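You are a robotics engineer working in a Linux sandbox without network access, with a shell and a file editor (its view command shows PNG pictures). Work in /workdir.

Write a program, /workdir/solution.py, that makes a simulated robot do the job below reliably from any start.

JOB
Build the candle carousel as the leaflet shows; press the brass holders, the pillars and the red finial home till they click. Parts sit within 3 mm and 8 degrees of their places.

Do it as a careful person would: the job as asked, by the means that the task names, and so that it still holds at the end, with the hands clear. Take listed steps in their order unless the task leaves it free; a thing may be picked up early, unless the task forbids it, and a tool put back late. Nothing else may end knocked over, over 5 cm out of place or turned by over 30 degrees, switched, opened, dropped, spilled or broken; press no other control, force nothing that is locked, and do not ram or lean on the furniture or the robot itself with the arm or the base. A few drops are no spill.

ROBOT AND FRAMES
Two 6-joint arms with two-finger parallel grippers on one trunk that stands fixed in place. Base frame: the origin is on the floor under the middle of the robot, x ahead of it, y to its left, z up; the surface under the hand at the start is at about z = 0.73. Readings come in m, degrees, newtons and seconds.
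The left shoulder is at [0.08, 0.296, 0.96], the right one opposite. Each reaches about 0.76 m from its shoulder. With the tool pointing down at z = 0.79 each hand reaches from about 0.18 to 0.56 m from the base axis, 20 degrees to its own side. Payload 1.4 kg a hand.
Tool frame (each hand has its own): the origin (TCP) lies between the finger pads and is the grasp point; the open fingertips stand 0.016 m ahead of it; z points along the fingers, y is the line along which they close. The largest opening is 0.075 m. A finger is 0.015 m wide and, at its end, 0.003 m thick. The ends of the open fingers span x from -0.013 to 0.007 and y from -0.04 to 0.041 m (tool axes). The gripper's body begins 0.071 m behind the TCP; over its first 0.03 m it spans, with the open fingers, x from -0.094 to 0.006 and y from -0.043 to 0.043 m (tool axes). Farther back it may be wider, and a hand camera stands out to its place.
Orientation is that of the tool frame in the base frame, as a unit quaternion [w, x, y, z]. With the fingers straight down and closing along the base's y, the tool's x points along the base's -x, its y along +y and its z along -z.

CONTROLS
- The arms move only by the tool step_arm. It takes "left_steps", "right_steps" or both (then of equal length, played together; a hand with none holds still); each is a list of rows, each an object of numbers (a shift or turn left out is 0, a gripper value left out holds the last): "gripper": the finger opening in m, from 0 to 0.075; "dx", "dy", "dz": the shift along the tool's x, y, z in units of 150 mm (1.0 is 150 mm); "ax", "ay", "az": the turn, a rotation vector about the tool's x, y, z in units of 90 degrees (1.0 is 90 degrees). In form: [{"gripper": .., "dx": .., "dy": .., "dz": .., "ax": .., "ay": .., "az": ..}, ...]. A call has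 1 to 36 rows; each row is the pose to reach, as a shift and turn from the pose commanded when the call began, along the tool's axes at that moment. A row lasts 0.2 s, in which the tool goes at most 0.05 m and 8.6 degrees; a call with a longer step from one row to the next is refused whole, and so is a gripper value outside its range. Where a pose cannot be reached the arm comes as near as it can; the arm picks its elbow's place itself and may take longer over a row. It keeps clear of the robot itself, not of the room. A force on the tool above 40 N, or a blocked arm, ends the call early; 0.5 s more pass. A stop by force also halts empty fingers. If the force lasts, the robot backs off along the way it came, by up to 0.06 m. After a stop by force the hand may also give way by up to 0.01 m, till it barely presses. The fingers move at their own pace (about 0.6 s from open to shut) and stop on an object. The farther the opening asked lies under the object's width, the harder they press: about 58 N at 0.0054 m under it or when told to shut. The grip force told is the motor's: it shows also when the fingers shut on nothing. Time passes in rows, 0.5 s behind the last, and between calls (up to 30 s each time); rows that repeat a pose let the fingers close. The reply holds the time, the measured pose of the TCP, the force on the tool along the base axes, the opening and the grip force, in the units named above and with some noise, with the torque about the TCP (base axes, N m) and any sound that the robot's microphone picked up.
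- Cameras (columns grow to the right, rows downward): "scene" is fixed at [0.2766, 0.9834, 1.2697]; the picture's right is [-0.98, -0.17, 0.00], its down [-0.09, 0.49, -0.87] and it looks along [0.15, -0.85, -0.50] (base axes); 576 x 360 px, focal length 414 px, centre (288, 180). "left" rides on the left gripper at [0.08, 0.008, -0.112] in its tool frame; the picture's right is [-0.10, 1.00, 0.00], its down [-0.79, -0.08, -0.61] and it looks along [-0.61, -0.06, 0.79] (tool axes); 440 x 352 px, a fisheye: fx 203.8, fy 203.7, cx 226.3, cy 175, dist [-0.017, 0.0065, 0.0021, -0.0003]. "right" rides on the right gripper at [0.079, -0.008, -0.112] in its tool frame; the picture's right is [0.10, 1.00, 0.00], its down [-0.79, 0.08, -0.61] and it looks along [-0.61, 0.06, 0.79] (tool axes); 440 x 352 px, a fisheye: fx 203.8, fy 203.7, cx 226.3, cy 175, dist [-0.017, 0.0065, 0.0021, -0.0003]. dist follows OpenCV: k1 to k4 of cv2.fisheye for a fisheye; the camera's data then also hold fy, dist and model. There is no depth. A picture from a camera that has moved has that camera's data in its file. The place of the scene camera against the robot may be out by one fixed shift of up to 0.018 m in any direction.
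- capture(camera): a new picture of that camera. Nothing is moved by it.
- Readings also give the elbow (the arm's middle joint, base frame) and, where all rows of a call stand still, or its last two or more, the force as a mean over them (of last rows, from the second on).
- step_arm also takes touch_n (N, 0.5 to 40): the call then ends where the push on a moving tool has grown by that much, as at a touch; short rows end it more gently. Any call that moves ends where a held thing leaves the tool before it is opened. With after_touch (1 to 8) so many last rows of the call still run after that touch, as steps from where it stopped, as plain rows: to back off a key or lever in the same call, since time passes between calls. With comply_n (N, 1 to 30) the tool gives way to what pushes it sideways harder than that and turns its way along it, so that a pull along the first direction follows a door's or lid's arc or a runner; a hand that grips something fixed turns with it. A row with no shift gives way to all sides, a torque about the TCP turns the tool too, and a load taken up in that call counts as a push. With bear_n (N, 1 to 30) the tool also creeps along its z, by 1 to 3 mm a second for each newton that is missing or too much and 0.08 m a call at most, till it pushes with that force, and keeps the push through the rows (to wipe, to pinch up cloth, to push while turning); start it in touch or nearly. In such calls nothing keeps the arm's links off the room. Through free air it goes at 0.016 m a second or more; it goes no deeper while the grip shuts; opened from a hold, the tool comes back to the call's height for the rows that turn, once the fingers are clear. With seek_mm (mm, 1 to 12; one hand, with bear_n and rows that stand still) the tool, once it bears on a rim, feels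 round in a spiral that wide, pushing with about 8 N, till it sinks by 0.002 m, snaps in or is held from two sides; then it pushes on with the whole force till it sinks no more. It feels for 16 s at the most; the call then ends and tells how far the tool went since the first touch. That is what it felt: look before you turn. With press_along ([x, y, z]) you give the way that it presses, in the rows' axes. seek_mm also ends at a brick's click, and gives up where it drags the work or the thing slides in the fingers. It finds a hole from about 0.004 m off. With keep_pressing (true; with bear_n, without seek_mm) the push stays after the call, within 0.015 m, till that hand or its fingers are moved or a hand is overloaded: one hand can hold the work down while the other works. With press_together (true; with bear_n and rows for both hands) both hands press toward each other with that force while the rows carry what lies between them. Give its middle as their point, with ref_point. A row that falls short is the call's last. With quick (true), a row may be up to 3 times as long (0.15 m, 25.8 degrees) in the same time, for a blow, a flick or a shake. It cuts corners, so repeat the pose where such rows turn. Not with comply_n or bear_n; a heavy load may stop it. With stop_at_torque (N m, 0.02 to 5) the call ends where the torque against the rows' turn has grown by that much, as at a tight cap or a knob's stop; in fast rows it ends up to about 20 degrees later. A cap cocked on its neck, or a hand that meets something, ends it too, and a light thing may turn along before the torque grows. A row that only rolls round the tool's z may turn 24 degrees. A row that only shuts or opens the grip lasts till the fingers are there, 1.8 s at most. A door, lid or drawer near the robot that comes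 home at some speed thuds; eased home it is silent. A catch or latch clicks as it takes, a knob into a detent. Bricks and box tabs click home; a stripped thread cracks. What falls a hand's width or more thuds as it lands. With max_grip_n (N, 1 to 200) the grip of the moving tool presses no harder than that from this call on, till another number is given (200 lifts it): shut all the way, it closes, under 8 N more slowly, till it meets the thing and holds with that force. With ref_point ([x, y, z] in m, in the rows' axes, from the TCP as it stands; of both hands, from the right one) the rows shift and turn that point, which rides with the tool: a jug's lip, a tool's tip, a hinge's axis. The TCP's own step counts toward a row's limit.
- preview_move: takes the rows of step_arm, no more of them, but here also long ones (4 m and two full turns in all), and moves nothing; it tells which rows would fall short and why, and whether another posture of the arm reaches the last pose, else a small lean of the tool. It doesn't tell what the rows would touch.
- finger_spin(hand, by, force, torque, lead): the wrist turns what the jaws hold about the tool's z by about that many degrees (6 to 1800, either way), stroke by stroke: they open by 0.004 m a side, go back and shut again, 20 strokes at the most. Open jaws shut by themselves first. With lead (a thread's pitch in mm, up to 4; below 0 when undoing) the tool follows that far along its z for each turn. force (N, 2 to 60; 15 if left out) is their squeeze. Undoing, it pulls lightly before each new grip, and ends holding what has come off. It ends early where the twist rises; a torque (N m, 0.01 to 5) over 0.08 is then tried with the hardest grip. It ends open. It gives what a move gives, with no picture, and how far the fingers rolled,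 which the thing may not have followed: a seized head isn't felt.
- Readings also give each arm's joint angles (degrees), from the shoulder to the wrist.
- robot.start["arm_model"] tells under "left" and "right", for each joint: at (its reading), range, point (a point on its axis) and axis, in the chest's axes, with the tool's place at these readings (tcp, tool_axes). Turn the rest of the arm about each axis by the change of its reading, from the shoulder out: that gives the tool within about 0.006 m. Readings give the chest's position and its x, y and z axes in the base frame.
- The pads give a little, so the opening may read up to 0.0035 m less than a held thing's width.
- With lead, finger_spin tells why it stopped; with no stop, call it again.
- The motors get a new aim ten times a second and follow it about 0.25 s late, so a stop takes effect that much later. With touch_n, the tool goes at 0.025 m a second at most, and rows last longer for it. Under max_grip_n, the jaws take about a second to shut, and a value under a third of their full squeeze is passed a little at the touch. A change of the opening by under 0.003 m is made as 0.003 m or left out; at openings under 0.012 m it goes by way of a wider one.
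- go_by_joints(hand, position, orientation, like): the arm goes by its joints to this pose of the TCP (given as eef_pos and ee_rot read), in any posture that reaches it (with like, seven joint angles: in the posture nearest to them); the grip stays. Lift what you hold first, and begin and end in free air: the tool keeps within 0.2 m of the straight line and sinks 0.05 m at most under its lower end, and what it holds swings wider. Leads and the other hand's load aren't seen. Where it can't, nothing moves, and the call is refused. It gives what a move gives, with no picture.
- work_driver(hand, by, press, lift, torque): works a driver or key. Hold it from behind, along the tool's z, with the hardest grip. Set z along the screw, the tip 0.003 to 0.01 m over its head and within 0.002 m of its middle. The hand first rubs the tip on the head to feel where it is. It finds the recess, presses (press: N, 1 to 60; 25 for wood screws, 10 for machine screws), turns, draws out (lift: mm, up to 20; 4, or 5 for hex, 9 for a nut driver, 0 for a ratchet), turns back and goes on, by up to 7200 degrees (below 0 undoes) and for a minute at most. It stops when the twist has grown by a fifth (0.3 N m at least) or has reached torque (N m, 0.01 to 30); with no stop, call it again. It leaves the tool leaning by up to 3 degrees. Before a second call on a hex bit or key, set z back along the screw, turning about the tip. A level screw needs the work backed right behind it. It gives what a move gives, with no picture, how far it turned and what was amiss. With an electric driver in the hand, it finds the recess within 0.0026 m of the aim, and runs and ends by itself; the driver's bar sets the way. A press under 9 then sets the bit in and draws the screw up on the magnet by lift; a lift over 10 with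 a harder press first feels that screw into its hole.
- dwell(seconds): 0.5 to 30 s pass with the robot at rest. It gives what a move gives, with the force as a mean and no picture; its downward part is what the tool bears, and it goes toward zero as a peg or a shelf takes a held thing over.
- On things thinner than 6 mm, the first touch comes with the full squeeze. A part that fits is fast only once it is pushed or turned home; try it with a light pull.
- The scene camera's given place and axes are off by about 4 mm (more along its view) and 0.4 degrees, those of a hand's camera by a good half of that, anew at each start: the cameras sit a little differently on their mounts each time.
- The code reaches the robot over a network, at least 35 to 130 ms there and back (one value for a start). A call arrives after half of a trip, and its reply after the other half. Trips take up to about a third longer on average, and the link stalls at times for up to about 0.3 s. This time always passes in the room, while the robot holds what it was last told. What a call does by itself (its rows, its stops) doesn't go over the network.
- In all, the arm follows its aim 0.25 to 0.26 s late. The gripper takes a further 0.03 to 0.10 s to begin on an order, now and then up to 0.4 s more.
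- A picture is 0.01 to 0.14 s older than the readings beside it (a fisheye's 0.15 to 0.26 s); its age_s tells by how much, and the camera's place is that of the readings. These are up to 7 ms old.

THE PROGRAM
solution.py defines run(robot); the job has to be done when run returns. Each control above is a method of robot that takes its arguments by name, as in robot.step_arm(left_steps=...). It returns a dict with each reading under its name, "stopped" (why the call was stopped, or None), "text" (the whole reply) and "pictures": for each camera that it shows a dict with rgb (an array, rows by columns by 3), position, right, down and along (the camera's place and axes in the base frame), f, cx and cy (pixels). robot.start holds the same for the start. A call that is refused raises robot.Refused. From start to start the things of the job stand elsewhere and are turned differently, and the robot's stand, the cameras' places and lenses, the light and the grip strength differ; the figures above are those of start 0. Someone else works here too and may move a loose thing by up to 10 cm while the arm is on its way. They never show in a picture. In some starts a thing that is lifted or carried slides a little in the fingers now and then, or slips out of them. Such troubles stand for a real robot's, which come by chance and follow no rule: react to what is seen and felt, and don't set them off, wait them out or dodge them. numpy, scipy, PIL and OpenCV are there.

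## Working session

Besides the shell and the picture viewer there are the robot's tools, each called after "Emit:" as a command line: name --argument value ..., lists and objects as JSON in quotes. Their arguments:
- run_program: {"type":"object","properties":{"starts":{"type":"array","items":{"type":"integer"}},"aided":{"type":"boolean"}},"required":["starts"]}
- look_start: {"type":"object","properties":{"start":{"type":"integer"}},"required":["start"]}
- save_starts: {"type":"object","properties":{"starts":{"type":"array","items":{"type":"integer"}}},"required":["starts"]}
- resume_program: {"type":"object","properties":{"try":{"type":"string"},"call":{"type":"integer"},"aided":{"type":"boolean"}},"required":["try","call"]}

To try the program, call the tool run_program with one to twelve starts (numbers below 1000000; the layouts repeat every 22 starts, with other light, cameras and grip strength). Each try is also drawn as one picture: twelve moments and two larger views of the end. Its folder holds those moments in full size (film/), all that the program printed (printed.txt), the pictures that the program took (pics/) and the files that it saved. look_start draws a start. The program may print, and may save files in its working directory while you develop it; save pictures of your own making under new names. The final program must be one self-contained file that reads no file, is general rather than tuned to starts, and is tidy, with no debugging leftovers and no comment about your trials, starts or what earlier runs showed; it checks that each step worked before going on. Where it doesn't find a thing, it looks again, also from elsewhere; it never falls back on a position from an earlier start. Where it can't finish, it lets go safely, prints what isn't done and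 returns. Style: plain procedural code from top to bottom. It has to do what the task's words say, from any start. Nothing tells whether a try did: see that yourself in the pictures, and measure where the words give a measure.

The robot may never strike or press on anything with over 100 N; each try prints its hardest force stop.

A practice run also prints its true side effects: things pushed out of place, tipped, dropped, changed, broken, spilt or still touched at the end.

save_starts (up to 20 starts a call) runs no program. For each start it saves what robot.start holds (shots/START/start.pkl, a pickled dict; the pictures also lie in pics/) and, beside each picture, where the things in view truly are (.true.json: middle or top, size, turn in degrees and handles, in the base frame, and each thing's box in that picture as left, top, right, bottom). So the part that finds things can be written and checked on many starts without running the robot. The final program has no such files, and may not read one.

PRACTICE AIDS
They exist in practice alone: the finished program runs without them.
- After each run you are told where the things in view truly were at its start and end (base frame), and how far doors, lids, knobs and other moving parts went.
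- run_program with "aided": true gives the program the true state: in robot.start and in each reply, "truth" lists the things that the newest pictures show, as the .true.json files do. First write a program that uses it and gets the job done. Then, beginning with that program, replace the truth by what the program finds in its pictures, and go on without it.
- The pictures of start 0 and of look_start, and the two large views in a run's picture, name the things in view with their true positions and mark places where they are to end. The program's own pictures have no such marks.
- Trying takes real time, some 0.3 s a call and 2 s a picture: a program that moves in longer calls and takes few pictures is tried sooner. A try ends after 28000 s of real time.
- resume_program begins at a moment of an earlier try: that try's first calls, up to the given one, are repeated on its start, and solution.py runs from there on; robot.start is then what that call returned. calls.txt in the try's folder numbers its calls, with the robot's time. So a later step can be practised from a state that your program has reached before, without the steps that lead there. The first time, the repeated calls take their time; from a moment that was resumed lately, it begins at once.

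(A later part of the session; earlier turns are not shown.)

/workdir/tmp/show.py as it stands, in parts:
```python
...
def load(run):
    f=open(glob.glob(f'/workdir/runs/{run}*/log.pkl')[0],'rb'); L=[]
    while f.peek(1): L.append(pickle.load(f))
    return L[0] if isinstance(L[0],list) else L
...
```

```bash
cd /workdir && cat src/10_math.py src/20_model.py
```

```text
"""Builds the candle carousel from its kit with two soft arms and their hand cameras.

Every picture is matched against a model of the kit, which tells where the camera, and so the hand, truly is.
Parts are found by colour and measured by their edges. Lengths are in metres unless a table says mm.
"""
import functools
import itertools

import cv2
import numpy as np
from scipy.linalg import block_diag
from scipy.spatial.transform import Rotation

# ---------------------------------------------------------------- poses

UP = np.array([0., 0., 1.])
RNG = np.random.default_rng(0)
WORLD = {}  # the things, by name
ARM = {}  # what is known of each arm
SOUNDS = []  # what the microphone picked up
TRIED = {}  # for each part, the tool poses with which it could not be taken
SHUNNED = []  # the bodies of a part that is being searched for, where it last was


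def norm(v):
    return np.linalg.norm(v, axis=-1)


def unit(v):
    return v / (norm(v)[..., None] + 1e-12)


def turn(v):
    return Rotation.from_rotvec(v).as_matrix()


def rotvec(R):
    return Rotation.from_matrix(R).as_rotvec()


def angle(a, b):
    return np.degrees(np.arccos(np.clip(np.sum(unit(a) * unit(b), -1), -1, 1)))


def pose(o=(0, 0, 0), R=np.eye(3)):
    o, R = np.asarray(o, float), np.asarray(R, float)
    T = np.zeros(np.broadcast_shapes(o.shape[:-1], R.shape[:-2]) + (4, 4))
    T[..., :3, :3], T[..., :3, 3], T[..., 3, 3] = R, o, 1
    return T


def spin(axis, a):
    """Poses that turn by the angles a about the x, y or z axis (0, 1 or 2)."""
    a = np.asarray(a, float)
    i, j = (axis + 1) % 3, (axis + 2) % 3
    T = pose(np.zeros(a.shape + (3,)))
    T[..., i, i] = T[..., j, j] = np.cos(a)
    T[..., j, i], T[..., i, j] = np.sin(a), -np.sin(a)
    return T


def inv(T):
    R = np.swapaxes(T[..., :3, :3], -1, -2)
    return pose(-(R @ T[..., :3, 3:])[..., 0], R)


def apply(T, X):
    return np.asarray(X, float) @ np.swapaxes(T[..., :3, :3], -1, -2) + (T[..., None, :3, 3] if T.ndim > 2 else T[:3, 3])


def moved(T, x):
    """T shifted by x[:3] and turned by x[3:] about its own origin, in world axes."""
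    return pose(T[:3, 3] + x[:3], turn(x[3:]) @ T[:3, :3])


def change(T0, T1):
    return np.r_[T1[:3, 3] - T0[:3, 3], rotvec(T1[:3, :3] @ T0[:3, :3].T)]


def apart(T0, T1):
    """How far two tool poses are apart, with their turn counted at a finger's length."""
    return norm(change(T0, T1) * [1, 1, 1, .08, .08, .08])


def aligned(a, b):
    """The smallest turn that takes the direction a to b."""
    return turn(unit(np.cross(a, b) + 1e-9) * np.radians(angle(a, b)))


def spread(shift, rotation):
    """A pose covariance from standard deviations in mm and degrees."""
    return np.diag(np.r_[np.broadcast_to(shift, 3) / 1000, np.radians(np.broadcast_to(rotation, 3))] ** 2)


# ---------------------------------------------------------------- arm kinematics

SIDE = {'left': 1, 'right': -1}
OTHER = {'left': 'right', 'right': 'left'}
SHOULDER = {hand: np.array([.06, .3 * side, .96]) for hand, side in SIDE.items()}
LOW = np.radians([-120, -80, 30, -85, -84, -114])
HIGH = np.radians([120, 112, 165, 85, 84, 114])
SPARE = np.radians([5, 4, 5, 2, 3, 3])  # how far beyond these limits a motor may still be aimed
LINKS = [(0, 0, 0), (.02, 0, 0), (0, 0, .264), (-.06, 0, .245), (0, 0, .074), (0, 0, 0)]
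AXES = [2, 1, 1, 1, 0, 2]
TCP = np.array([.044, 0, .1663])


def shoulder(hand):
    return SHOULDER[hand] + ARM[hand]['error'][6:9]


def chain(hand, q):
    """The frames of the six joints and of the tool."""
    T, frames = pose(shoulder(hand)), []
    for j in range(6):
        T = T @ pose(LINKS[j]) @ spin(AXES[j], q[..., j])
        frames.append(T)
    return frames + [T @ pose(TCP)]


def forward(hand, q):
    return chain(hand, q)[-1]


def jacobian(hand, q, point):
    frames = chain(hand, q)
    axes = np.array([T[:3, a] for T, a in zip(frames, AXES)])
    return np.vstack([np.cross(axes, point - np.array([T[:3, 3] for T in frames[:6]])).T, axes.T])


def inverse(hand, T):
    """Joint angles for tool poses; where the arm is too short, its elbow is straight and beyond the limit."""
    w = T[..., :3, 3] - T[..., :3, :3] @ TCP - shoulder(hand)
    q1 = np.arctan2(w[..., 1], w[..., 0])
    M = spin(2, -q1) @ T
    pitch = np.arctan2(-M[..., 2, 2], M[..., 0, 2]) + np.pi / 2
    x = np.hypot(w[..., 0], w[..., 1]) - .02 - .074 * np.sin(pitch)
    z = w[..., 2] - .074 * np.cos(pitch)
    upper, fore = .264, np.hypot(.06, .245)
    c = (x * x + z * z - upper ** 2 - fore ** 2) / (2 * upper * fore)
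    bend = np.arccos(np.clip(c, -1, 1))
    q2 = np.arctan2(x, z) - np.arctan2(fore * np.sin(bend), upper + fore * np.cos(bend))
    q3 = bend + np.arctan2(.06, .245)
    q5 = np.arcsin(np.clip(-M[..., 1, 2], -1, 1))
    return np.stack([q1, q2, q3, pitch - q2 - q3, q5, np.arctan2(M[..., 1, 0], M[..., 1, 1])], -1)


def leeway(q):
    """Degrees to the nearest joint limit."""
    return np.degrees(np.minimum(q - LOW, HIGH - q).min(-1))


def confine(hand, q):
    """The joint angles within the motors' range that come nearest to the pose at q, above all in height."""
    T, weight = forward(hand, q), np.array([1, 1, 4, .3, .3, .3])
    for _ in range(4):
        free = (q > LOW - SPARE) & (q < HIGH + SPARE)
        if free.all():
            break
        q = np.clip(q, LOW - SPARE, HIGH + SPARE)
        now = forward(hand, q)
        q = q + free * np.linalg.lstsq(jacobian(hand, q, now[:3, 3]) * free * weight[:, None], change(now, T) * weight, rcond=.01)[0]
    return np.clip(q, LOW - SPARE, HIGH + SPARE)


def pointing(point, yaw, tilt):
    """The tool pose whose fingers lean `tilt` degrees from straight down toward the bearing `yaw`."""
    return pose(point) @ spin(2, np.radians(yaw)) @ spin(1, np.radians(180 - np.asarray(tilt)))


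def bearing(hand, point):
    return np.degrees(np.arctan2(point[1] - shoulder(hand)[1], point[0] - shoulder(hand)[0]))


# ---------------------------------------------------------------- the kit (mm)

# log(red / green), log(green / blue) and log brightness of each material against the mat, and how much its hue, warmth and brightness vary
MATERIALS = {'mat': (0, 0, 0, .015, .05, .25), 'table': (.34, .26, -.3, .035, .09, .3), 'base': (.3, .06, -.3, .02, .06, .2),
             'rack': (.14, .17, .05, .022, .06, .3), 'wood': (.44, .52, -.55, .03, .09, .25), 'brass': (.3, .72, -.6, .075, .1, .42),
             'red': (1.15, .15, -.9, .1, .13, .36), 'green': (-.39, .59, -1, .09, .09, .25), 'white': (.06, -.01, .1, .022, .04, .3),
             'steel': (.17, .06, -.3, .018, .05, .25), 'room': (.3, .2, -.9, .1, .2, .6), 'red glare': (.48, -.13, -.05, .07, .09, .25)}


def lathe(colour, profile, at=(0, 0, 0), holes=(), role='seen'):
    """A turned body from its (radius, height) profile; holes are (x, y, z, radius), and those at z = 0 face down."""
    P = np.array(profile, float) / 1000
    solids = [(max(a[0], b[0]), a[1], b[1]) for a, b in zip(P[:-1], P[1:]) if b[1] > a[1] + .001]
    return dict(colour=colour, profile=P, T=pose(np.array(at) / 1000), holes=np.reshape(holes, (-1, 4)) / 1000, role=role, solids=solids,
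                middle=UP * (P[:, 1].min() + P[:, 1].max()) / 2, reach=np.hypot(P[:, 0].max(), np.ptp(P[:, 1]) / 2))


def block(colour, size, at=(0, 0, 0), holes=(), role='seen'):
    """A box that stands on the point `at`."""
    size = np.array(size) / 1000
    return dict(colour=colour, size=size, T=pose(np.array(at) / 1000), holes=np.reshape(holes, (-1, 4)) / 1000, role=role,
                middle=UP * size[2] / 2, reach=norm(size) / 2)


def plate(colour, half, T):
    """A flat convex blade from the corners on its y > 0 side."""
    corners = np.array([(x, -y, 0) for x, y in half] + [(x, y, 0) for x, y in half[::-1]]) / 1000
    return dict(colour=colour, corners=corners, T=T, holes=(), role='thin', middle=corners.mean(0), reach=norm(corners - corners.mean(0)).max())


def disc(radius, low, high):
    return [(0, low), (radius, low), (radius, high), (0, high)]


MAT = .742
TABLE = .73
HOLDER_HOLES = [(61, 61), (61, -61), (-61, 61), (-61, -61)]
PILLAR_HOLES = [(0, 66), (0, -66)]
FIR_HOLES = [(31 * np.cos(a), 31 * np.sin(a)) for a in np.radians([60, 180, 300])]
SHAPES = {
    'kit': [block('mat', (340, 800, 12), (-20, 0, -12)),
            block('table', (800, 1100, 30), (165, -105, -42), role='backdrop'),
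            block('room', (400, 1100, 70), (375, -105, -12), role='solid'),
            block('room', (400, 1100, 330), (405, -105, -12), role='solid'),
            block('room', (1600, 200, 1000), (-200, -685, -100), role='solid'),
            block('room', (1600, 1600, 100), (-200, 0, 620), role='solid'),
            block('rack', (30, 220, 12), (-135, 260, 0), [(0, y, 12, 4.7) for y in (-90, -30, 30, 90)]),
            block('rack', (30, 160, 12), (-70, -230, 0), [(0, y, 12, 3.25) for y in (-60, 0, 60)]),
            block('rack', (30, 220, 15.6), (-145, -260, 0), [(0, y, 15.6, 7.7) for y in (-90, -30, 30, 90)]),
            block('rack', (30, 105, 14), (25, -197.5, 0), [(0, y, 14, 4.7) for y in (-32.5, 32.5)]),
            block('rack', (60, 60, 28), (25, -330, 0), [(0, 0, 28, 4.7)]),
            block('rack', (40, 12, 12), (118, -200, 0)),
            block('rack', (40, 12, 12), (118, -280, 0))],
    'base': [lathe('base', disc(107.6, 2.6, 20), holes=[(x, y, 20, 4.4) for x, y in HOLDER_HOLES + PILLAR_HOLES]),
             lathe('brass', disc(9.9, 20.4, 29.3), holes=[(0, 0, 29.3, 4.5)])],
    'holder': [lathe('brass', [(0, 0), (2.6, 0), (3.8, 1.7), (3.8, 10.6), (15, 10.6), (15, 13), (10.8, 13), (10.8, 28), (0, 28)], holes=[(0, 0, 28, 8)])],
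    'pillar': [lathe('wood', [(0, 0), (2.3, 0), (3.9, 1.7), (3.9, 11), (9, 11), (9, 25), (7.6, 29.5), (9, 34), (7.6, 39.5), (8.5, 44), (8.5, 94),
                              (7.6, 99), (9, 104), (7.6, 109), (9, 113), (9, 126), (2.9, 126), (2.9, 136.5), (1.5, 140), (0, 140)])],
    'turntable': [lathe('white', disc(48.2, 26.6, 34), holes=[(x, y, 34, 3) for x, y in FIR_HOLES]),
                  lathe('steel', [(0, 0), (.8, 0), (3.9, 4.5), (3.9, 30), (3.5, 30), (3.5, 146), (2, 146), (2, 184.5), (1, 186), (0, 186)])],
    'fir': [lathe('green', [(0, 16), (13, 16), (13, 25), (8.3, 32), (10.5, 32), (10.5, 37), (6, 45), (7.3, 45), (7.3, 47.5), (.6, 60), (0, 60)]),
            lathe('wood', [(0, 0), (1.2, 0), (2.5, 1.5), (2.5, 7), (6.5, 7), (6.5, 16), (0, 16)])],
    'candle': [lathe('red', [(0, 0), (7, 0), (7, 57.7), (1.8, 65), (0, 65)])],
    'crossbar': [block('red', (24, 160, 10.3), holes=[(0, -66, 10.3, 3.1), (0, 0, 10.3, 4.1), (0, 66, 10.3, 3.1)])],
    'fan': [lathe('wood', disc(15, 0, 31), holes=[(0, 0, 31, 2.45), (0, 0, 0, 2.45)]), lathe('rack', disc(93, 4, 14.5), role='solid')]
    + [plate('rack', [(14, 4.6), (81.1, 17.1), (93, 10.2)], spin(2, a) @ pose(UP * .011) @ spin(0, .422)) for a in np.radians(range(0, 360, 36))],
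    'finial': [lathe('red', [(0, 0), (9.8, 0), (9.8, 13), (5.1, 19.2), (.7, 30), (0, 30)], holes=[(0, 0, 0, 2.3)])],
}


def add(name, T, parent=None):
    """Enters a thing, or its new pose T; it rides on its parent, which is a thing or a hand."""
    thing = WORLD.setdefault(name, dict(kind=name.split()[0], views=[], lead=1, boldness=0, presses=0, share=1, roll=0, seat=None, seated=False))
    thing.update(T=T if parent is None else inv(where(parent)) @ T, parent=parent)


def where(name):
    if name in SIDE:
        return ARM[name]['T']
    thing = WORLD[name]
    return thing['T'] if thing['parent'] is None else where(thing['parent']) @ thing['T']


def put(name, T):
    add(name, T, WORLD[name]['parent'])


def seated(name):
    return name in WORLD and WORLD[name]['seated']


def laden(hand):
    return any(thing['parent'] == hand for thing in WORLD.values())


def family(name):
    """The thing and all that it rides on."""
    return [name] + (family(WORLD[name]['parent']) if name in WORLD and WORLD[name]['parent'] else [])


def bodies(roles, without=()):
    found = []
    for name, thing in WORLD.items():
        T, names = where(name), family(name)
        if not set(names) & set(without):
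            found += [dict(b, T=T @ b['T'], names=names) for b in SHAPES[thing['kind']] if b['role'] in roles]
    return found
```

```bash
cd /workdir && cat src/50_arm.py
```

```text
# ---------------------------------------------------------------- what the arms read, and where they truly are

WIDE = .075
BACKLASH = np.radians([.35, 0, 0, 0, 0, 0])
DRIFT = spread(1.1, .25)
STIFFNESS = np.array([80, 80, 80, 10, 10, 10])
JOINT = np.eye(6)
MOUNT = {'left': pose((.0795, .0077, -.1121), turn(np.radians([-28.45, -31.36, 91.76]))),
         'right': pose((.0795, -.0077, -.1121), turn(np.radians([-30.58, -27.72, 81.08])))}
# the outline of a fingertip as its camera sees it (mm, y from the finger's inner face)
TIP = np.array([(-31.1, 0, -21.4), (-21.1, 0, -5.4), (-14.2, 0, 3.7), (-8.2, .4, 13.7), (4.8, .8, 18.6), (4.8, 3.8, 16.7),
                (4.8, 5.4, 7.7), (4.8, 7.2, -3.3), (4.8, 11.2, -17.3)]) / 1000


def read_joints(reply, hand):
    """The joint readings, sharpened by the finer reading of the tool's pose."""
    a, s = np.radians(reply[hand + '_joint angles']), -SIDE[hand]
    q = np.array([s * a[0], a[1], a[3], a[4], s * (a[5] - np.pi / 2), s * a[6]])
    read = pose(reply[hand + '_eef_pos'] + ARM[hand]['error'][6:9], Rotation.from_quat(np.roll(reply[hand + '_ee_rot'], -1)).as_matrix())
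    weight = np.repeat([1e4, 1.2e3], 3)
    J = np.vstack([jacobian(hand, q, read[:3, 3]) * weight[:, None], np.eye(6) / 6e-4])
    return q + np.linalg.lstsq(J, np.r_[change(forward(hand, q), read) * weight, np.zeros(6)], rcond=None)[0]


def wake(robot):
    """An arm's error has 20 terms: 6 joint offsets, the shoulder's shift (3) and lean (2), 3 for sag and 6 local ones."""
    WORLD.clear()
    TRIED.clear()
    for hand in SIDE:
        sizes = np.r_[np.radians([2, 1.2, 1.2, 2.5, 2.5, 2.5]), .014, .014, .005, .008, .008, .04, .03, .1, np.sqrt(np.diag(DRIFT))]
        arm = ARM[hand] = dict(error=np.zeros(20), cov=np.diag(sizes ** 2), slack=np.zeros(6), mount=MOUNT[hand], mount_cov=spread(2.5, .001),
                               lag=np.radians([.43, .53, 1.09, 1.29, 1.1, .91]), sag=np.radians([0, -.26, -.19, -.07, 0, 0]), still=True, jolts=0)
        arm['q'] = arm['aim'] = read_joints(robot.start, hand)
    note(robot.start)
    resume(robot)


def error_gain(hand, q, point):
    """How the pose of a point that rides on the tool depends on the terms of the arm's error."""
    T, J, eye = forward(hand, q), jacobian(hand, q, point), np.eye(3)
    sag = J * jacobian(hand, q, apply(T, (-.03, 0, -.12)))[2]
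    lean = np.vstack([np.cross(eye, point - shoulder(hand)).T, eye])
    local = np.vstack([np.cross(eye, point - T[:3, 3]).T, eye])
    return np.hstack([J, np.eye(6, 3), lean[:, :2], sag[:, 1:4], np.eye(6, 3), local])


def reckon(hand):
    arm = ARM[hand]
    q = arm['q'] + arm['slack'] + arm['error'][:6]
    T = forward(hand, q)
    arm['T'] = moved(T, error_gain(hand, q, T[:3, 3])[:, 9:] @ arm['error'][9:])
    arm['true'] = inverse(hand, arm['T'])


def note(reply):
    """Takes in a reply. What is known of an arm's local error fades as the arm moves on."""
    SOUNDS.extend(line for line in reply['text'].splitlines() if line.startswith('heard'))
    for hand, arm in ARM.items():
        q = read_joints(reply, hand)
        keep = np.exp(-max(travel(q, arm['q']) - .0005, 0) / .2)
        fade = np.r_[np.ones(14), np.full(6, keep)]
        arm['error'], arm['cov'] = arm['error'] * fade, arm['cov'] * np.outer(fade, fade)
        arm['cov'][14:, 14:] += (1 - keep ** 2) * DRIFT
        arm['slack'] = np.clip(arm['slack'] - (q - arm['q']), -BACKLASH / 2, BACKLASH / 2)
        arm.update(q=q, opening=reply[hand + '_opening'], force=np.array(reply[hand + '_wrist_force']), angles=list(reply[hand + '_joint angles']))
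        reckon(hand)
    return reply


def follow(hand, view):
    """Sets the hand to where its fresh view was taken from."""
    ARM[hand]['error'][14:] += change(where(hand), view['T'] @ inv(ARM[hand]['mount']))
    reckon(hand)


def learn(hand, H, expected, view):
    """Updates the arm's error from a camera pose that was expected and then measured."""
    arm = ARM[hand]
    S = H @ arm['cov'] @ H.T
    gain = arm['cov'] @ H.T @ np.linalg.inv(S)
    arm['error'] = arm['error'] + gain @ change(expected, view['T'])
    arm['cov'] = arm['cov'] - gain @ (S - view['cov']) @ gain.T
    reckon(hand)
    follow(hand, view)


def calibrate(hand, view):
    """Finds the camera's place on its hand from the outline of the empty fingers."""
    arm, rows = ARM[hand], []
    for side in (-1, 1):
        P = (TIP + [0, arm['opening'] / 2, 0]) * [1, side, 1]
        rows += [np.r_[a + f * (b - a), (a - b) * side] for a, b in zip(P[:-1], P[1:]) for f in (.125, .375, .625, .875)]
    X, tangent = np.split(np.array(rows), 2, 1)
    bare = dict(view, T=arm['mount'])
    for sigma in (4, 2, 1):
        edge = dict(X=X, side=unit(np.cross(X - bare['T'][:3, 3], tangent)), want=np.tile([0, 0, 1.2], (len(X), 1)))
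        d, quality, gain = search(bare, edge, sigma)
        x, cov = solve(-twist(gain, X, bare['T']), d, quality, sigma, np.linalg.inv(arm['mount_cov']), change(arm['mount'], bare['T']))
        bare['T'] = moved(bare['T'], x)
    arm['mount'], arm['mount_cov'] = bare['T'], cov + spread(.4, .001)


def hide_hand(view, hand, border):
    T, half, finger = where(hand), ARM[hand]['opening'] / 2, [(16, -4, 3)] + FINGER + [(-75, -94, 26)]
    for side in (-1, 1):
        levels = [[(x, side * (half + y / 1000), z / 1000) for x in (far / 1000, .007) for y in (0, thick)] for z, far, thick in finger]
        for a, b in zip(levels[:-1], levels[1:]):
            hide(view, apply(T, a + b), border)


def hide_arm(view, hand):
    X, radius = arm_balls(hand, ARM[hand]['true'], WRIST)
    for x, r in zip(X, radius):
        across = np.linalg.svd((x - view['T'][:3, 3])[None])[2][1:]
        if norm(x - view['T'][:3, 3]) > 1.5 * r:
            hide(view, x + (r + .004) * ring(1, 1)[0][:, :2] @ across, 2)


def hide_trunk(view, hand):
    height, width = view['mask'].shape
    y, x = np.mgrid[2:height:4, 2:width:4]
    index = cast(trunk(hand), view['T'][:3, 3], rays(view, np.column_stack([x.ravel(), y.ravel()])))[1]
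    view['mask'][cv2.resize(cv2.dilate(np.uint8(index >= 0).reshape(x.shape), np.ones((3, 3))), (width, height)) > 0] = 0


def shoot(robot, hand, bare=False):
    """A picture from where the hand is believed to be, with the robot masked out."""
    if not ARM[hand]['still'] or not ARM[OTHER[hand]]['still']:
        note(robot.dwell(seconds=.5))
        for arm in ARM.values():
            arm['still'] = True
    view = develop(robot.capture(camera=hand)['pictures'][hand])
    if bare:
        calibrate(hand, view)
    view['T'], view['hand'] = where(hand) @ ARM[hand]['mount'], hand
    hide_hand(view, hand, 2)
    hide_hand(view, OTHER[hand], 1)
    hide_arm(view, OTHER[hand])
    hide_trunk(view, hand)
    return view


def place_view(hand, view, touched=False):
    """Locates a view's camera against the kit; this also corrects the arm's error. After a touch, arm and base may have given way."""
    arm, expected = ARM[hand], view['T']
    H = error_gain(hand, arm['true'], expected[:3, 3])
    arm['cov'][14:, 14:] += spread(2, .5) if touched else spread(.3, .08)
    base = where('base')
    locate(view, H @ arm['cov'] @ H.T, spread((2, 2, .01), (.01, .01, 1)) if touched else spread((.1, .1, .01), (.01, .01, .05)))
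    if view['fit'] > .25:
        learn(hand, H, expected, view)
    else:
        view['T'], view['cov'] = expected, H @ arm['cov'] @ H.T
        put('base', base)
    return view


def look(robot, hand, bare=False, touched=False):
    return place_view(hand, shoot(robot, hand, bare), touched)


# ---------------------------------------------------------------- moving

def steps_for(hand, Q, opening=None):
    """The rows of step_arm that lead through the motor aims Q."""
    steps = inv(forward(hand, ARM[hand]['aim'])) @ forward(hand, Q)
    turns = rotvec(steps[:, :3, :3])
    for i in range(1, len(turns)):
        turns[i] = min(turns[i], turns[i] - 2 * np.pi * unit(turns[i]), key=lambda v: norm(v - turns[i - 1]))
    values = np.hstack([steps[:, :3, 3] / .15, turns / (np.pi / 2)])
    fingers = {} if opening is None else {'gripper': float(opening)}
    return {hand + '_steps': [dict(zip(('dx', 'dy', 'dz', 'ax', 'ay', 'az'), row), **fingers) for row in values.tolist()]}


def preview(robot, hand, Q):
    """What the robot says to these true joint angles as a path."""
    Q = Q[np.unique(np.linspace(0, len(Q) - 1, 30).round().astype(int))] - (ARM[hand]['true'] - ARM[hand]['q'])
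    try:
        text = robot.preview_move(**steps_for(hand, np.clip(Q, LOW, HIGH)))['text']
    except robot.Refused:
        return 'fall short'
    if 'fall short' in text or leeway(Q[-1]) <= 0: say('   preview', D(Q[-1]).round(), len(Q), text[:200])  #D
    return text if leeway(Q[-1]) > 0 else text + ' fall short'


def resume(robot):
    """Sets the aims of both arms to where they are; at the start and after a stop they are not known."""
    for hand, arm in ARM.items():
        arm['aim'], arm['still'] = arm['q'], False
        T = forward(hand, arm['aim'])
        try:
            reply = note(robot.go_by_joints(hand=hand, position=(T[:3, 3] - arm['error'][6:9]).tolist(), like=arm['angles'],
                                            orientation=np.roll(Rotation.from_matrix(T[:3, :3]).as_quat(), 1).tolist()))
            heard(hand, reply)  #D
        except robot.Refused as refusal:
            say('resume refused', refusal)  #D
            continue
        if reply['stopped']:
            arm['aim'] = arm['q']


def command(robot, hand, Q, opening=None, **options):
    """Sends rows of motor aims; tells whether all of them ran."""
    arm, Q = ARM[hand], np.array([confine(hand, q) for q in Q])
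    steps = inv(forward(hand, np.vstack([arm['aim'], Q[:-1]]))) @ forward(hand, Q)
    counts = np.maximum(norm(steps[:, :3, 3]) / .13, norm(rotvec(steps[:, :3, :3])) / .41).astype(int) + 1
    Q = np.vstack([np.linspace(a, b, n + 1)[1:] for a, b, n in zip([arm['aim'], *Q], Q, counts)])
    while True:
        turned = norm(rotvec((inv(forward(hand, arm['aim'])) @ forward(hand, Q[:36]))[:, :3, :3]))
        count = max(np.cumprod(turned < 2.3).sum(), 1)
        before = dict(arm)  #D
        try:
            reply = note(robot.step_arm(**steps_for(hand, Q[:count], opening), quick=True, **options))
        except robot.Refused as refusal:
            say('   REFUSED', refusal)  #D
            return False
        record(hand, before, Q[:count], reply)  #D
        arm['aim'], arm['still'], Q = Q[count - 1], False, Q[count:]
        heard(hand, reply)  #D
        if reply['stopped'] or 'out of reach' in reply['text']:
            arm['jolts'] += 'force' in str(reply['stopped'])
            resume(robot)
            if 'left the tool' in reply['text'] and opening is None:
                grip(robot, hand, 0)
            return False
        if not len(Q):
            return True


def friction(hand, q):
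    """By how much each joint trails its aim. At the shoulder this grows with the weight that it bears."""
    weight = np.sin(np.cumsum(q[..., 1:4], -1) - [0, .24, 0]) @ np.radians([1, .61, .2])
    return ARM[hand]['lag'] + np.abs(weight)[..., None] * JOINT[1]


def drive(robot, hand, Q, opening=None):
    """Follows true joint angles row by row. Each aim leads by the joint's friction, which is learned from long moves."""
    arm, ways = ARM[hand], [np.zeros(6)]
    Q = np.asarray(Q) - (arm['true'] - arm['q'] - arm['slack'])
    for step in np.diff(np.vstack([arm['q'] + arm['slack'], Q]), axis=0):
        ways.append(np.clip(ways[-1] + step / np.radians(.08), -1, 1))
    ways = np.array(ways[1:])
    Q = Q + ways * BACKLASH / 2
    if not command(robot, hand, Q + ways * friction(hand, Q) + arm['sag'], opening):
        return False
    if travel(Q[0], Q[-1]) > .08:
        short = .06 * np.clip(Q[-1] - arm['q'], -.007, .007) * (np.abs(ways[-4:].sum(0)) == 4)
        arm['lag'], arm['sag'] = arm['lag'] + short * ways[-1], arm['sag'] + short * (arm['sag'] != 0)
    return True


def ease(Q, step=.035):
    """Rows along the waypoints Q that start and end gently."""
    s = np.r_[0, np.cumsum(np.maximum(travel(Q[1:], Q[:-1]), np.abs(np.diff(Q, axis=0)).sum(1) * .12) + 1e-9)]
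    f = np.linspace(0, 1, int(np.ceil(1.4 * s[-1] / step)) + 3)[1:]
    f = f - .8 * np.sin(2 * np.pi * f) / (2 * np.pi)
    return np.stack([np.interp(f * s[-1], s, column) for column in Q.T], 1)


def go(robot, hand, T, opening=None):
    """Takes the hand to a pose along a free path, if it can a plain one; tells whether there was one.
    A load that has twice stopped the arm is not dragged any farther."""
    goal = inverse(hand, T)
    if ARM[hand]['jolts'] > 1 and laden(hand):
        return False
    for margin, attempts in ((.03, 0), (.02, 0), (.03, 120), (.045, 120), (.018, 200), (.01, 200)) if leeway(goal) > -1 else ():
        path = route(hand, goal, margin, attempts)
        Q = path and ease(np.array([ARM[hand]['true']] + path))
        if path and 'fall short' not in preview(robot, hand, Q):
            return drive(robot, hand, Q, opening)
    say('no way for', hand, T[:3, 3], 'leeway %.0f' % leeway(goal), 'gaps', room(hand, np.array([ARM[hand]['true'], goal]), own_balls(hand), obstacles(hand)) * 1000)  #D
    return False


def straight(hand, T0, T1, n):
    x = change(T0, T1)
    return inverse(hand, np.array([moved(T0, f * x) for f in np.linspace(0, 1, n + 1)[1:]]))


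def glide(robot, hand, T, step=.008, opening=None):
    """Moves the hand along a straight line."""
    Q = straight(hand, where(hand), T, 10)
    return drive(robot, hand, ease(np.vstack([ARM[hand]['true'], Q]), step), opening)


def grip(robot, hand, opening, force=200):
    arm = ARM[hand]
    return command(robot, hand, [arm['q'] + arm['sag']] * (5 if force > 50 else 9), opening, max_grip_n=force)


def nudge(robot, hand, dq):
    """A small step of some joints. For the smallest steps, a short pulse frees the joint from its friction for a moment."""
    arm, way = ARM[hand], np.sign(dq)
    gain, onset, soft = np.array([.53, .55, .5, .45, .5, .5]), np.radians([.19, .06, 0, -.08, .05, 0]), np.radians([.12, .1, .2, .2, .24, .2])
    dq, lag = dq + (arm['slack'] + way * BACKLASH / 2) * np.abs(way), friction(hand, arm['true'])
    small = np.abs(dq) < np.radians([.5, .4, 0, .6, .6, 0])
    pulse = way * (1.5 * lag + onset + soft * np.log(np.expm1(np.abs(dq * small) / gain / soft) + .01)) + .7 * arm['sag'] * np.abs(way)
    rest, lead = arm['q'] + arm['sag'], dq + way * lag
    command(robot, hand, [rest, rest + np.where(small, pulse, lead), rest + np.where(small, dq, lead)])


def settle(robot, hand, points, targets, tolerance, tries):
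    """Nudges points of the tool to their targets until they are within the tolerance along x, y and z.
    Each nudge uses those joints that promise the least miss."""
    for _ in range(tries):
        at = apply(where(hand), points).reshape(-1, 3)
        miss = (targets - at) / tolerance
        if norm(miss).max() < 1:
            return
        J, options = np.array([jacobian(hand, ARM[hand]['true'], x) for x in at]), []
        J, miss = np.vstack([*J[:, :3] / tolerance[:, None], J[0, 3:] / np.radians(3)]), np.r_[miss.ravel(), 0, 0, 0]
        for used in itertools.product((0, 1), repeat=6):
            dq = np.linalg.lstsq(J * used, miss, rcond=None)[0] * used
            doubt = np.minimum(np.radians([.06, .14, .3, .08, .05, .15]) + .2 * np.abs(dq), np.radians([.15, .2, .3, .25, .2, .15]) + .05 * np.abs(dq))
            barred = not any(used) or leeway(ARM[hand]['q'] + dq) < min(leeway(ARM[hand]['q']), -1)
            options.append((norm(J @ dq - miss) ** 2 + .5 * np.sum((J * doubt * used) ** 2) + 1e3 * barred, dq))
        nudge(robot, hand, min(options, key=lambda option: option[0])[1])
```

```bash
cd /workdir && ls runs | tail -15 && cat tmp/tv.sh && cat tmp/st.py && grep -n "CANDLE\|LOST" runs/034_start172/trace.txt | head -20
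```

```text
033_start147
033_start151
033_start152
034_start156
034_start157
034_start160
034_start161
034_start164
034_start165
034_start166
034_start168
034_start170
034_start171
034_start172
034_start175
#!/bin/bash
# tv.sh RUN START_PATTERN [END_PATTERN] [width]
f=$(ls -d /workdir/runs/$1* | head -1)/trace.txt
awk -v a="$2" -v b="${3:-ZZZZ}" '$0~b{if(f)exit} $0~a{f=1} f' $f | awk '/hardest press/{match($0,/so far: [0-9]+/); k=substr($0,RSTART,RLENGTH); if(k==last && $0!~/heard|force|block|left the/) next; last=k} {print}' | grep -v "== call\|audit\|look .* fit" | tr -s ' ' | cut -c1-${4:-125}
import sys,pickle,glob; sys.path.insert(0,'/workdir/tmp')
from show import *
np.set_printoptions(precision=3,suppress=True,linewidth=200)
run,t0,t1=sys.argv[1],float(sys.argv[2]),float(sys.argv[3])
for h in SIDE: ARM[h]=dict(error=np.zeros(20))
for m in pickle.load(open(glob.glob(f'/workdir/runs/{run}*/moves.pkl')[0],'rb')):
    if t0<=m['t']<=t1: print('%.0f'%m['t'],m['hand'],m['tags'],np.degrees(m['q1']).round(),forward(m['hand'],m['q1'])[:3,3])
312:1340/197 CANDLE candle 0 [61. 61. 24.] cost 1.0
335:1446/216 LOST candle 0 [61. 61. 24.] t0 h136
338:1466/218 CANDLE candle 1 [61. 61. 24.] cost 1.0
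354:1532/229 CANDLE candle 2 [ 61. -61.  24.] cost 1.7
372:1618/242 CANDLE candle 3 [-61.  61.  24.] cost 1.0
390:1698/255 CANDLE candle 0 [-61. -61.  24.] cost inf
394:1722/256 CANDLE candle 0 [-61. -61.  24.] cost inf
398:1732/257 CANDLE candle 0 [-61. -61.  24.] cost inf
402:1744/258 CANDLE candle 0 [-61. -61.  24.] cost inf
406:1758/259 CANDLE candle 0 [-61. -61.  24.] cost inf
410:1776/260 CANDLE candle 0 [-61. -61.  24.] cost inf
414:1790/261 CANDLE candle 0 [-61. -61.  24.] cost 6.4
428:1790/261 CANDLE candle 0 [-61. -61.  24.] cost 15.2
442:1790/261 CANDLE candle 0 [-61. -61.  24.] cost 24.2
456:1790/261 CANDLE candle 0 [-61. -61.  24.] cost 33.4
470:1790/261 CANDLE candle 0 [-61. -61.  24.] cost 42.4
484:1790/261 CANDLE candle 0 [-61. -61.  24.] cost 51.4
498:1790/261 CANDLE candle 0 [-61. -61.  24.] cost 60.2
512:1790/261 CANDLE candle 0 [-61. -61.  24.] cost 69.2
526:1790/261 CANDLE candle 0 [-61. -61.  24.] cost 78.4
```

```bash
cd /workdir && sed -n 312,336p runs/034_start172/trace.txt | cut -c1-170; python - <<'E'
import pickle,glob,numpy as np
np.set_printoptions(precision=1,suppress=True,linewidth=200)
M=pickle.load(open('/workdir/runs/034_start172/moves.pkl','rb'))
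print(M[0].keys())
for m in M:
    if 1375<=m['t']<=1432 and m['hand']=='left':
        print('%.0f'%m['t'],m['tags'],'q0',np.degrees(m['q0']),'aim',np.degrees(m['Q'][-1]),'q1',np.degrees(m['q1']))
E
```

```text
1340/197 CANDLE candle 0 [61. 61. 24.] cost 1.0
1340/197   plan candle 0 [-145. -170.    0.] t0 h0 cost 1.0 left lean 21/0 at [ 0.  0. 48.]
1356/198    examine candle 0 1 lead 1.21 t0:0.82+0.77
1361/199   at candle 0 share 0.81 cover 0.65 [ 0.5 -0.4 -0.2  0.2  0.1 -0. ] miss [ 0.55 -0.14 -2.44]
1369/200    examine candle 0 1 lead 1.17 t2:0.86+0.63 t3:0.81+0.62 t10:0.74+0.69 t6:0.73+0.69
1369/200   held candle 0 opening 12.9 share 0.83 moved [-3.   0.1  1.4 -0.2 -1.7  0.1] lean 20/-0 at [-1.  0. 49.]
1369/200   carry candle 0 cost 1.2 to seat
1386/202    examine candle 0 2 lead 0.89 t3:0.70+0.36 t3:0.69+0.37 t1:0.47+0.33 t2:0.45+0.30
1386/202    measure 0.67 off [ 0.2 -0.2 46.3] tilt [-3.3  1.5] F [-3.  0. -1.] TT  
1395/204    measure 0.64 off [ 4.3 -0.9 18.6] tilt [0.4 0.1] F [ 2. -0.  0.] TT  
1404/204    aimed [ 1.6 -0.7] from 4.6
1409/204    pushed 4 N reads [-0.  -0.1  0.7] F [-5.  1.  2.]
1410/206    measure 0.70 off [ 0.4 -0.5  8.8] tilt [ 3.3 -0.4] F [-1.  0.  0.] TT  
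1415/206    pushed 3 N reads [-0.  -0.6 -2.8] F [ 0. -0. 10.]
1416/208    measure 0.67 off [ 7.9 -2.3 20.4] tilt [0.1 0.4] F [ 2. -0.  1.] TT  
1422/208    pushed 5 N reads [ 8.4 -2.6 11.9] F [ 2. -0. 16.]
1424/210    measure 0.70 off [12.9 -3.6 21.7] tilt [-2.9  1. ] F [ 2. -0. -1.] TT  
1430/210    pushed 7 N reads [ 9.1 -2.6 13.4] F [-3.  0. 16.]
1431/212    measure 0.67 off [11.2 -3.1 17.3] tilt [-3.2  1.1] F [ 1. -0.  0.] TT  
1437/214   SEATED? candle 0 click False share 0.04 0.01 off [-0.   0.2 -0.1] tilt [-0.   0.2]
1437/214    audit turntable 0.20/10850 fir0 0.61/988 fir1 0.65/1396 fir2 0.33/1612
1446/216   SEATED? candle 0 click False share 0.05 off [-0.1  0.2 -0.1] tilt [-0.2  0.3]
1446/216    audit turntable 0.23/9718 fir0 0.54/1266 fir1 0.66/1122 fir2 0.18/1168
1446/216 LOST candle 0 [61. 61. 24.] t0 h136
1466/218    examine candle 0 2 lead 0.14 t92:0.71+0.49 t91:0.56+0.50 t0:0.11+0.29
dict_keys(['hand', 'tags', 'q0', 'aim0', 'lag', 'sag', 'Q', 'q1', 'F', 'stopped', 't', 'load'])
1376 ['drive', 'go', 'insert', 'carry'] q0 [-47.6  41.1  81.7  36.9  -0.9   3.6] aim [-13.2  61.8  39.6  61.6  -2.   -3.1] q1 [-13.5  60.4  40.3  60.7  -3.   -2.3]
1395 ['drive', 'glide', 'enter', 'insert'] q0 [-13.4  60.5  40.2  60.7  -2.9  -2.4] aim [-14.3  72.   25.   69.6  -4.7  -2.7] q1 [-13.9  70.8  25.3  68.4  -3.8  -2.2]
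1397 ['nudge', 'settle', 'aim', 'enter'] q0 [-13.9  70.8  25.3  68.4  -3.8  -2.2] aim [-13.9  70.5  25.1  70.3  -3.8  -2.2] q1 [-13.9  71.1  25.9  68.4  -3.7  -2.2]
1399 ['nudge', 'settle', 'aim', 'enter'] q0 [-13.9  71.1  25.9  68.4  -3.7  -2.2] aim [-13.9  68.1  25.7  68.6  -3.7  -1.2] q1 [-13.8  68.9  26.7  68.2  -3.7  -1.9]
1400 ['nudge', 'settle', 'aim', 'enter'] q0 [-13.8  68.9  26.7  68.2  -3.7  -1.9] aim [-13.8  71.8  26.5  68.1  -3.7  -1.9] q1 [-13.8  69.3  28.3  67.9  -3.7  -2. ]
1401 ['nudge', 'settle', 'aim', 'enter'] q0 [-13.8  69.3  28.3  67.9  -3.7  -2. ] aim [-13.8  69.   28.1  65.8  -3.7  -2.9] q1 [-13.7  69.5  28.3  66.8  -3.7  -2.1]
1402 ['nudge', 'settle', 'aim', 'enter'] q0 [-13.7  69.5  28.3  66.8  -3.7  -2.1] aim [-13.7  69.2  28.1  66.9  -3.7  -2.1] q1 [-13.7  69.4  28.3  66.9  -3.7  -2. ]
1404 ['nudge', 'settle', 'aim', 'enter'] q0 [-13.7  69.4  28.3  66.9  -3.7  -2. ] aim [-13.7  69.2  28.1  67.   -3.7  -2.9] q1 [-13.6  69.5  27.5  67.3  -3.6  -2.2]
1409 ['push', 'enter', 'insert', 'carry'] q0 [-13.6  69.5  27.5  67.3  -3.6  -2.2] aim [-13.6  73.9  28.1  67.9  -3.6  -2.2] q1 [-13.7  72.7  25.5  67.7  -3.6  -2.1]
1410 ['relax', 'push', 'enter', 'insert'] q0 [-13.7  72.7  25.5  67.7  -3.6  -2.1] aim [-13.7  71.3  25.3  67.6  -3.6  -2.1] q1 [-13.7  73.1  22.5  70.   -3.6  -2. ]
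1415 ['push', 'lower', 'insert', 'carry'] q0 [-13.7  73.   22.5  70.   -3.6  -2. ] aim [-13.7  73.1  32.1  63.9  -3.6  -2. ] q1 [-13.7  71.4  28.6  65.4  -3.5  -2. ]
1416 ['relax', 'push', 'lower', 'insert'] q0 [-13.7  71.4  28.6  65.4  -3.5  -2. ] aim [-13.7  70.1  28.4  65.3  -3.5  -2. ] q1 [-13.7  71.6  23.2  68.9  -3.5  -2. ]
1422 ['push', 'lower', 'insert', 'carry'] q0 [-13.7  71.6  23.3  68.8  -3.5  -2. ] aim [-13.7  72.1  37.   60.2  -3.5  -2. ] q1 [-13.7  67.6  33.4  61.7  -3.4  -2.1]
1424 ['relax', 'push', 'lower', 'insert'] q0 [-13.7  67.6  33.4  61.7  -3.4  -2.1] aim [-13.7  66.3  33.2  61.6  -3.4  -2.1] q1 [-13.7  67.9  31.5  62.2  -3.4  -2. ]
1430 ['push', 'lower', 'insert', 'carry'] q0 [-13.7  67.8  31.5  62.2  -3.4  -2. ] aim [-13.7  72.5  39.3  57.6  -3.4  -2. ] q1 [-13.6  67.1  34.7  60.4  -3.4  -2. ]
1431 ['relax', 'push', 'lower', 'insert'] q0 [-13.6  67.1  34.7  60.4  -3.4  -2. ] aim [-13.6  65.8  34.5  60.3  -3.4  -2. ] q1 [-13.6  67.4  33.4  60.9  -3.4  -2. ]
```

```bash
cd /workdir && python - <<'E'
import pickle,glob,numpy as np,collections
np.set_printoptions(precision=1,suppress=True,linewidth=200)
rows=[]
for f in sorted(glob.glob('/workdir/runs/03[1-4]*/moves.pkl')):
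    M=pickle.load(open(f,'rb'))
    for m in M:
        if m['tags'][0]=='relax':
            rows.append((f.split('/')[-2],m['t'],str(m['load']),m['tags'][2],np.degrees(m['q0'][2]),np.degrees(m['q1'][2]-m['q0'][2]),np.degrees(m['Q'][-1][2]-m['q0'][2])))
print(len(rows))
for r in rows:
    if r[4]<44: print(r[0],'%.0f'%r[1],r[2],r[3],'j3 %.1f moved %.1f aim %.1f'%r[4:])
a=np.array([r[4:] for r in rows])
for lo,hi in ((20,30),(30,35),(35,40),(40,50),(50,60),(60,80),(80,180)):
    s=(a[:,0]>=lo)&(a[:,0]<hi)
    print(lo,hi,s.sum(),a[s,1].mean().round(2),a[s,1].min().round(2))
E
```

```text
2223
031_start102 1307 ['candle'] enter j3 42.3 moved -0.3 aim -0.1
031_start102 1313 ['candle'] lower j3 41.6 moved -0.1 aim -0.1
031_start102 1627 ['crossbar'] enter j3 35.6 moved -0.4 aim -0.1
031_start106 1184 ['candle'] enter j3 33.4 moved 0.2 aim -0.2
031_start106 1190 ['candle'] lower j3 33.1 moved 0.2 aim -0.2
031_start108 1158 ['candle'] enter j3 40.9 moved 0.1 aim -0.4
031_start93 1766 ['fan'] enter j3 43.0 moved -0.2 aim -0.0
032_start110 1470 ['candle'] enter j3 42.7 moved 0.1 aim -0.1
032_start110 1477 ['candle'] lower j3 42.7 moved 0.0 aim -0.1
032_start113 1810 ['fan'] enter j3 43.4 moved -0.1 aim -0.4
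032_start118 1566 ['crossbar'] enter j3 41.1 moved -0.5 aim -0.3
032_start119 1466 ['candle'] enter j3 37.1 moved 0.3 aim -0.3
032_start119 1472 ['candle'] lower j3 36.5 moved -0.1 aim -0.3
032_start119 1479 ['candle'] lower j3 36.3 moved 0.4 aim -0.3
032_start119 1846 ['crossbar'] enter j3 34.1 moved -0.6 aim -0.1
032_start119 1864 ['crossbar'] enter j3 25.8 moved -1.2 aim -0.1
032_start119 1888 ['crossbar'] enter j3 43.3 moved -0.2 aim -0.1
032_start119 1908 ['crossbar'] enter j3 43.7 moved 0.5 aim -0.1
032_start122 1419 ['candle'] enter j3 34.8 moved -0.1 aim -0.1
032_start122 1425 ['candle'] lower j3 34.1 moved -0.9 aim -0.1
032_start122 1432 ['candle'] lower j3 34.1 moved 1.9 aim -0.1
032_start127 1579 ['candle'] enter j3 42.3 moved -0.4 aim -0.1
032_start127 1586 ['candle'] lower j3 42.0 moved -0.2 aim -0.1
032_start127 1592 ['candle'] lower j3 42.0 moved -0.8 aim -0.1
032_start127 1598 ['candle'] lower j3 41.1 moved -0.4 aim -0.1
032_start129 1714 ['candle'] enter j3 42.4 moved -0.1 aim -0.0
032_start129 1735 ['candle'] enter j3 40.3 moved -0.3 aim -0.0
032_start129 1740 ['candle'] lower j3 37.8 moved -0.1 aim -0.0
032_start129 1971 ['crossbar'] enter j3 24.1 moved -0.2 aim 0.9
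032_start129 1996 ['crossbar'] enter j3 40.4 moved -0.4 aim -0.2
032_start129 2002 ['crossbar'] lower j3 39.1 moved -0.0 aim -0.2
033_start135 1830 ['candle'] enter j3 40.9 moved -0.1 aim -0.3
033_start135 1836 ['candle'] lower j3 40.2 moved -0.1 aim -0.3
033_start135 1980 ['crossbar'] enter j3 43.3 moved -0.3 aim -0.1
033_start135 2095 ['fan'] enter j3 37.0 moved -1.1 aim -0.1
033_start135 2104 ['fan'] lower j3 43.9 moved -0.4 aim -0.1
033_start140 489 ['pillar'] enter j3 41.6 moved -0.4 aim -0.1
033_start140 500 ['pillar'] press j3 40.6 moved -0.2 aim -0.1
033_start140 1129 ['candle'] enter j3 42.8 moved -0.2 aim -0.2
033_start140 1135 ['candle'] lower j3 42.4 moved 1.1 aim -0.2
033_start141 1144 ['candle'] enter j3 41.7 moved 0.1 aim -0.2
033_start141 1150 ['candle'] lower j3 41.6 moved -0.3 aim -0.2
033_start141 1156 ['candle'] lower j3 39.8 moved -0.3 aim -0.2
033_start141 1162 ['candle'] lower j3 37.6 moved 0.0 aim -0.2
033_start143 1437 ['crossbar'] enter j3 40.9 moved -0.3 aim -0.2
033_start151 1808 ['crossbar'] enter j3 40.0 moved 0.0 aim -0.1
033_start151 2028 ['fan'] enter j3 41.1 moved 0.2 aim -0.1
033_start152 1105 ['candle'] enter j3 32.0 moved 0.4 aim -0.2
033_start152 1411 ['crossbar'] enter j3 29.5 moved 0.3 aim -0.3
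033_start152 1431 ['crossbar'] enter j3 31.9 moved -0.2 aim -0.3
033_start152 1437 ['crossbar'] lower j3 32.3 moved 0.8 aim -0.3
034_start156 1490 ['crossbar'] enter j3 44.0 moved -0.1 aim -0.4
034_start157 1425 ['crossbar'] enter j3 37.2 moved 0.0 aim -0.2
034_start166 1178 ['candle'] enter j3 32.7 moved -0.0 aim -0.1
034_start166 1198 ['candle'] enter j3 40.6 moved 0.0 aim -0.1
034_start170 164 ['holder'] enter j3 42.8 moved -0.1 aim -0.2
034_start170 170 ['holder'] enter j3 41.8 moved -0.2 aim -0.2
034_start170 1459 ['candle'] enter j3 25.7 moved -2.9 aim -0.0
034_start170 1483 ['candle'] enter j3 32.3 moved -0.8 aim -0.0
034_start170 1489 ['candle'] lower j3 30.6 moved -1.1 aim -0.0
034_start171 1630 ['finial'] enter j3 40.8 moved -0.2 aim -0.3
034_start171 1642 ['finial'] press j3 40.8 moved 0.9 aim -0.3
034_start171 1646 ['finial'] press j3 41.9 moved 3.0 aim -0.3
034_start172 1410 ['candle'] enter j3 25.5 moved -3.0 aim -0.2
034_start172 1416 ['candle'] lower j3 28.6 moved -5.4 aim -0.2
034_start172 1424 ['candle'] lower j3 33.4 moved -1.9 aim -0.2
034_start172 1431 ['candle'] lower j3 34.7 moved -1.3 aim -0.2
20 30 6 -2.08 -5.43
30 35 14 -0.24 -1.94
35 40 10 -0.13 -1.11
40 50 105 -0.06 -0.85
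50 60 394 -0.08 -1.34
60 80 938 -0.11 -1.26
80 180 756 -0.1 -0.8
```

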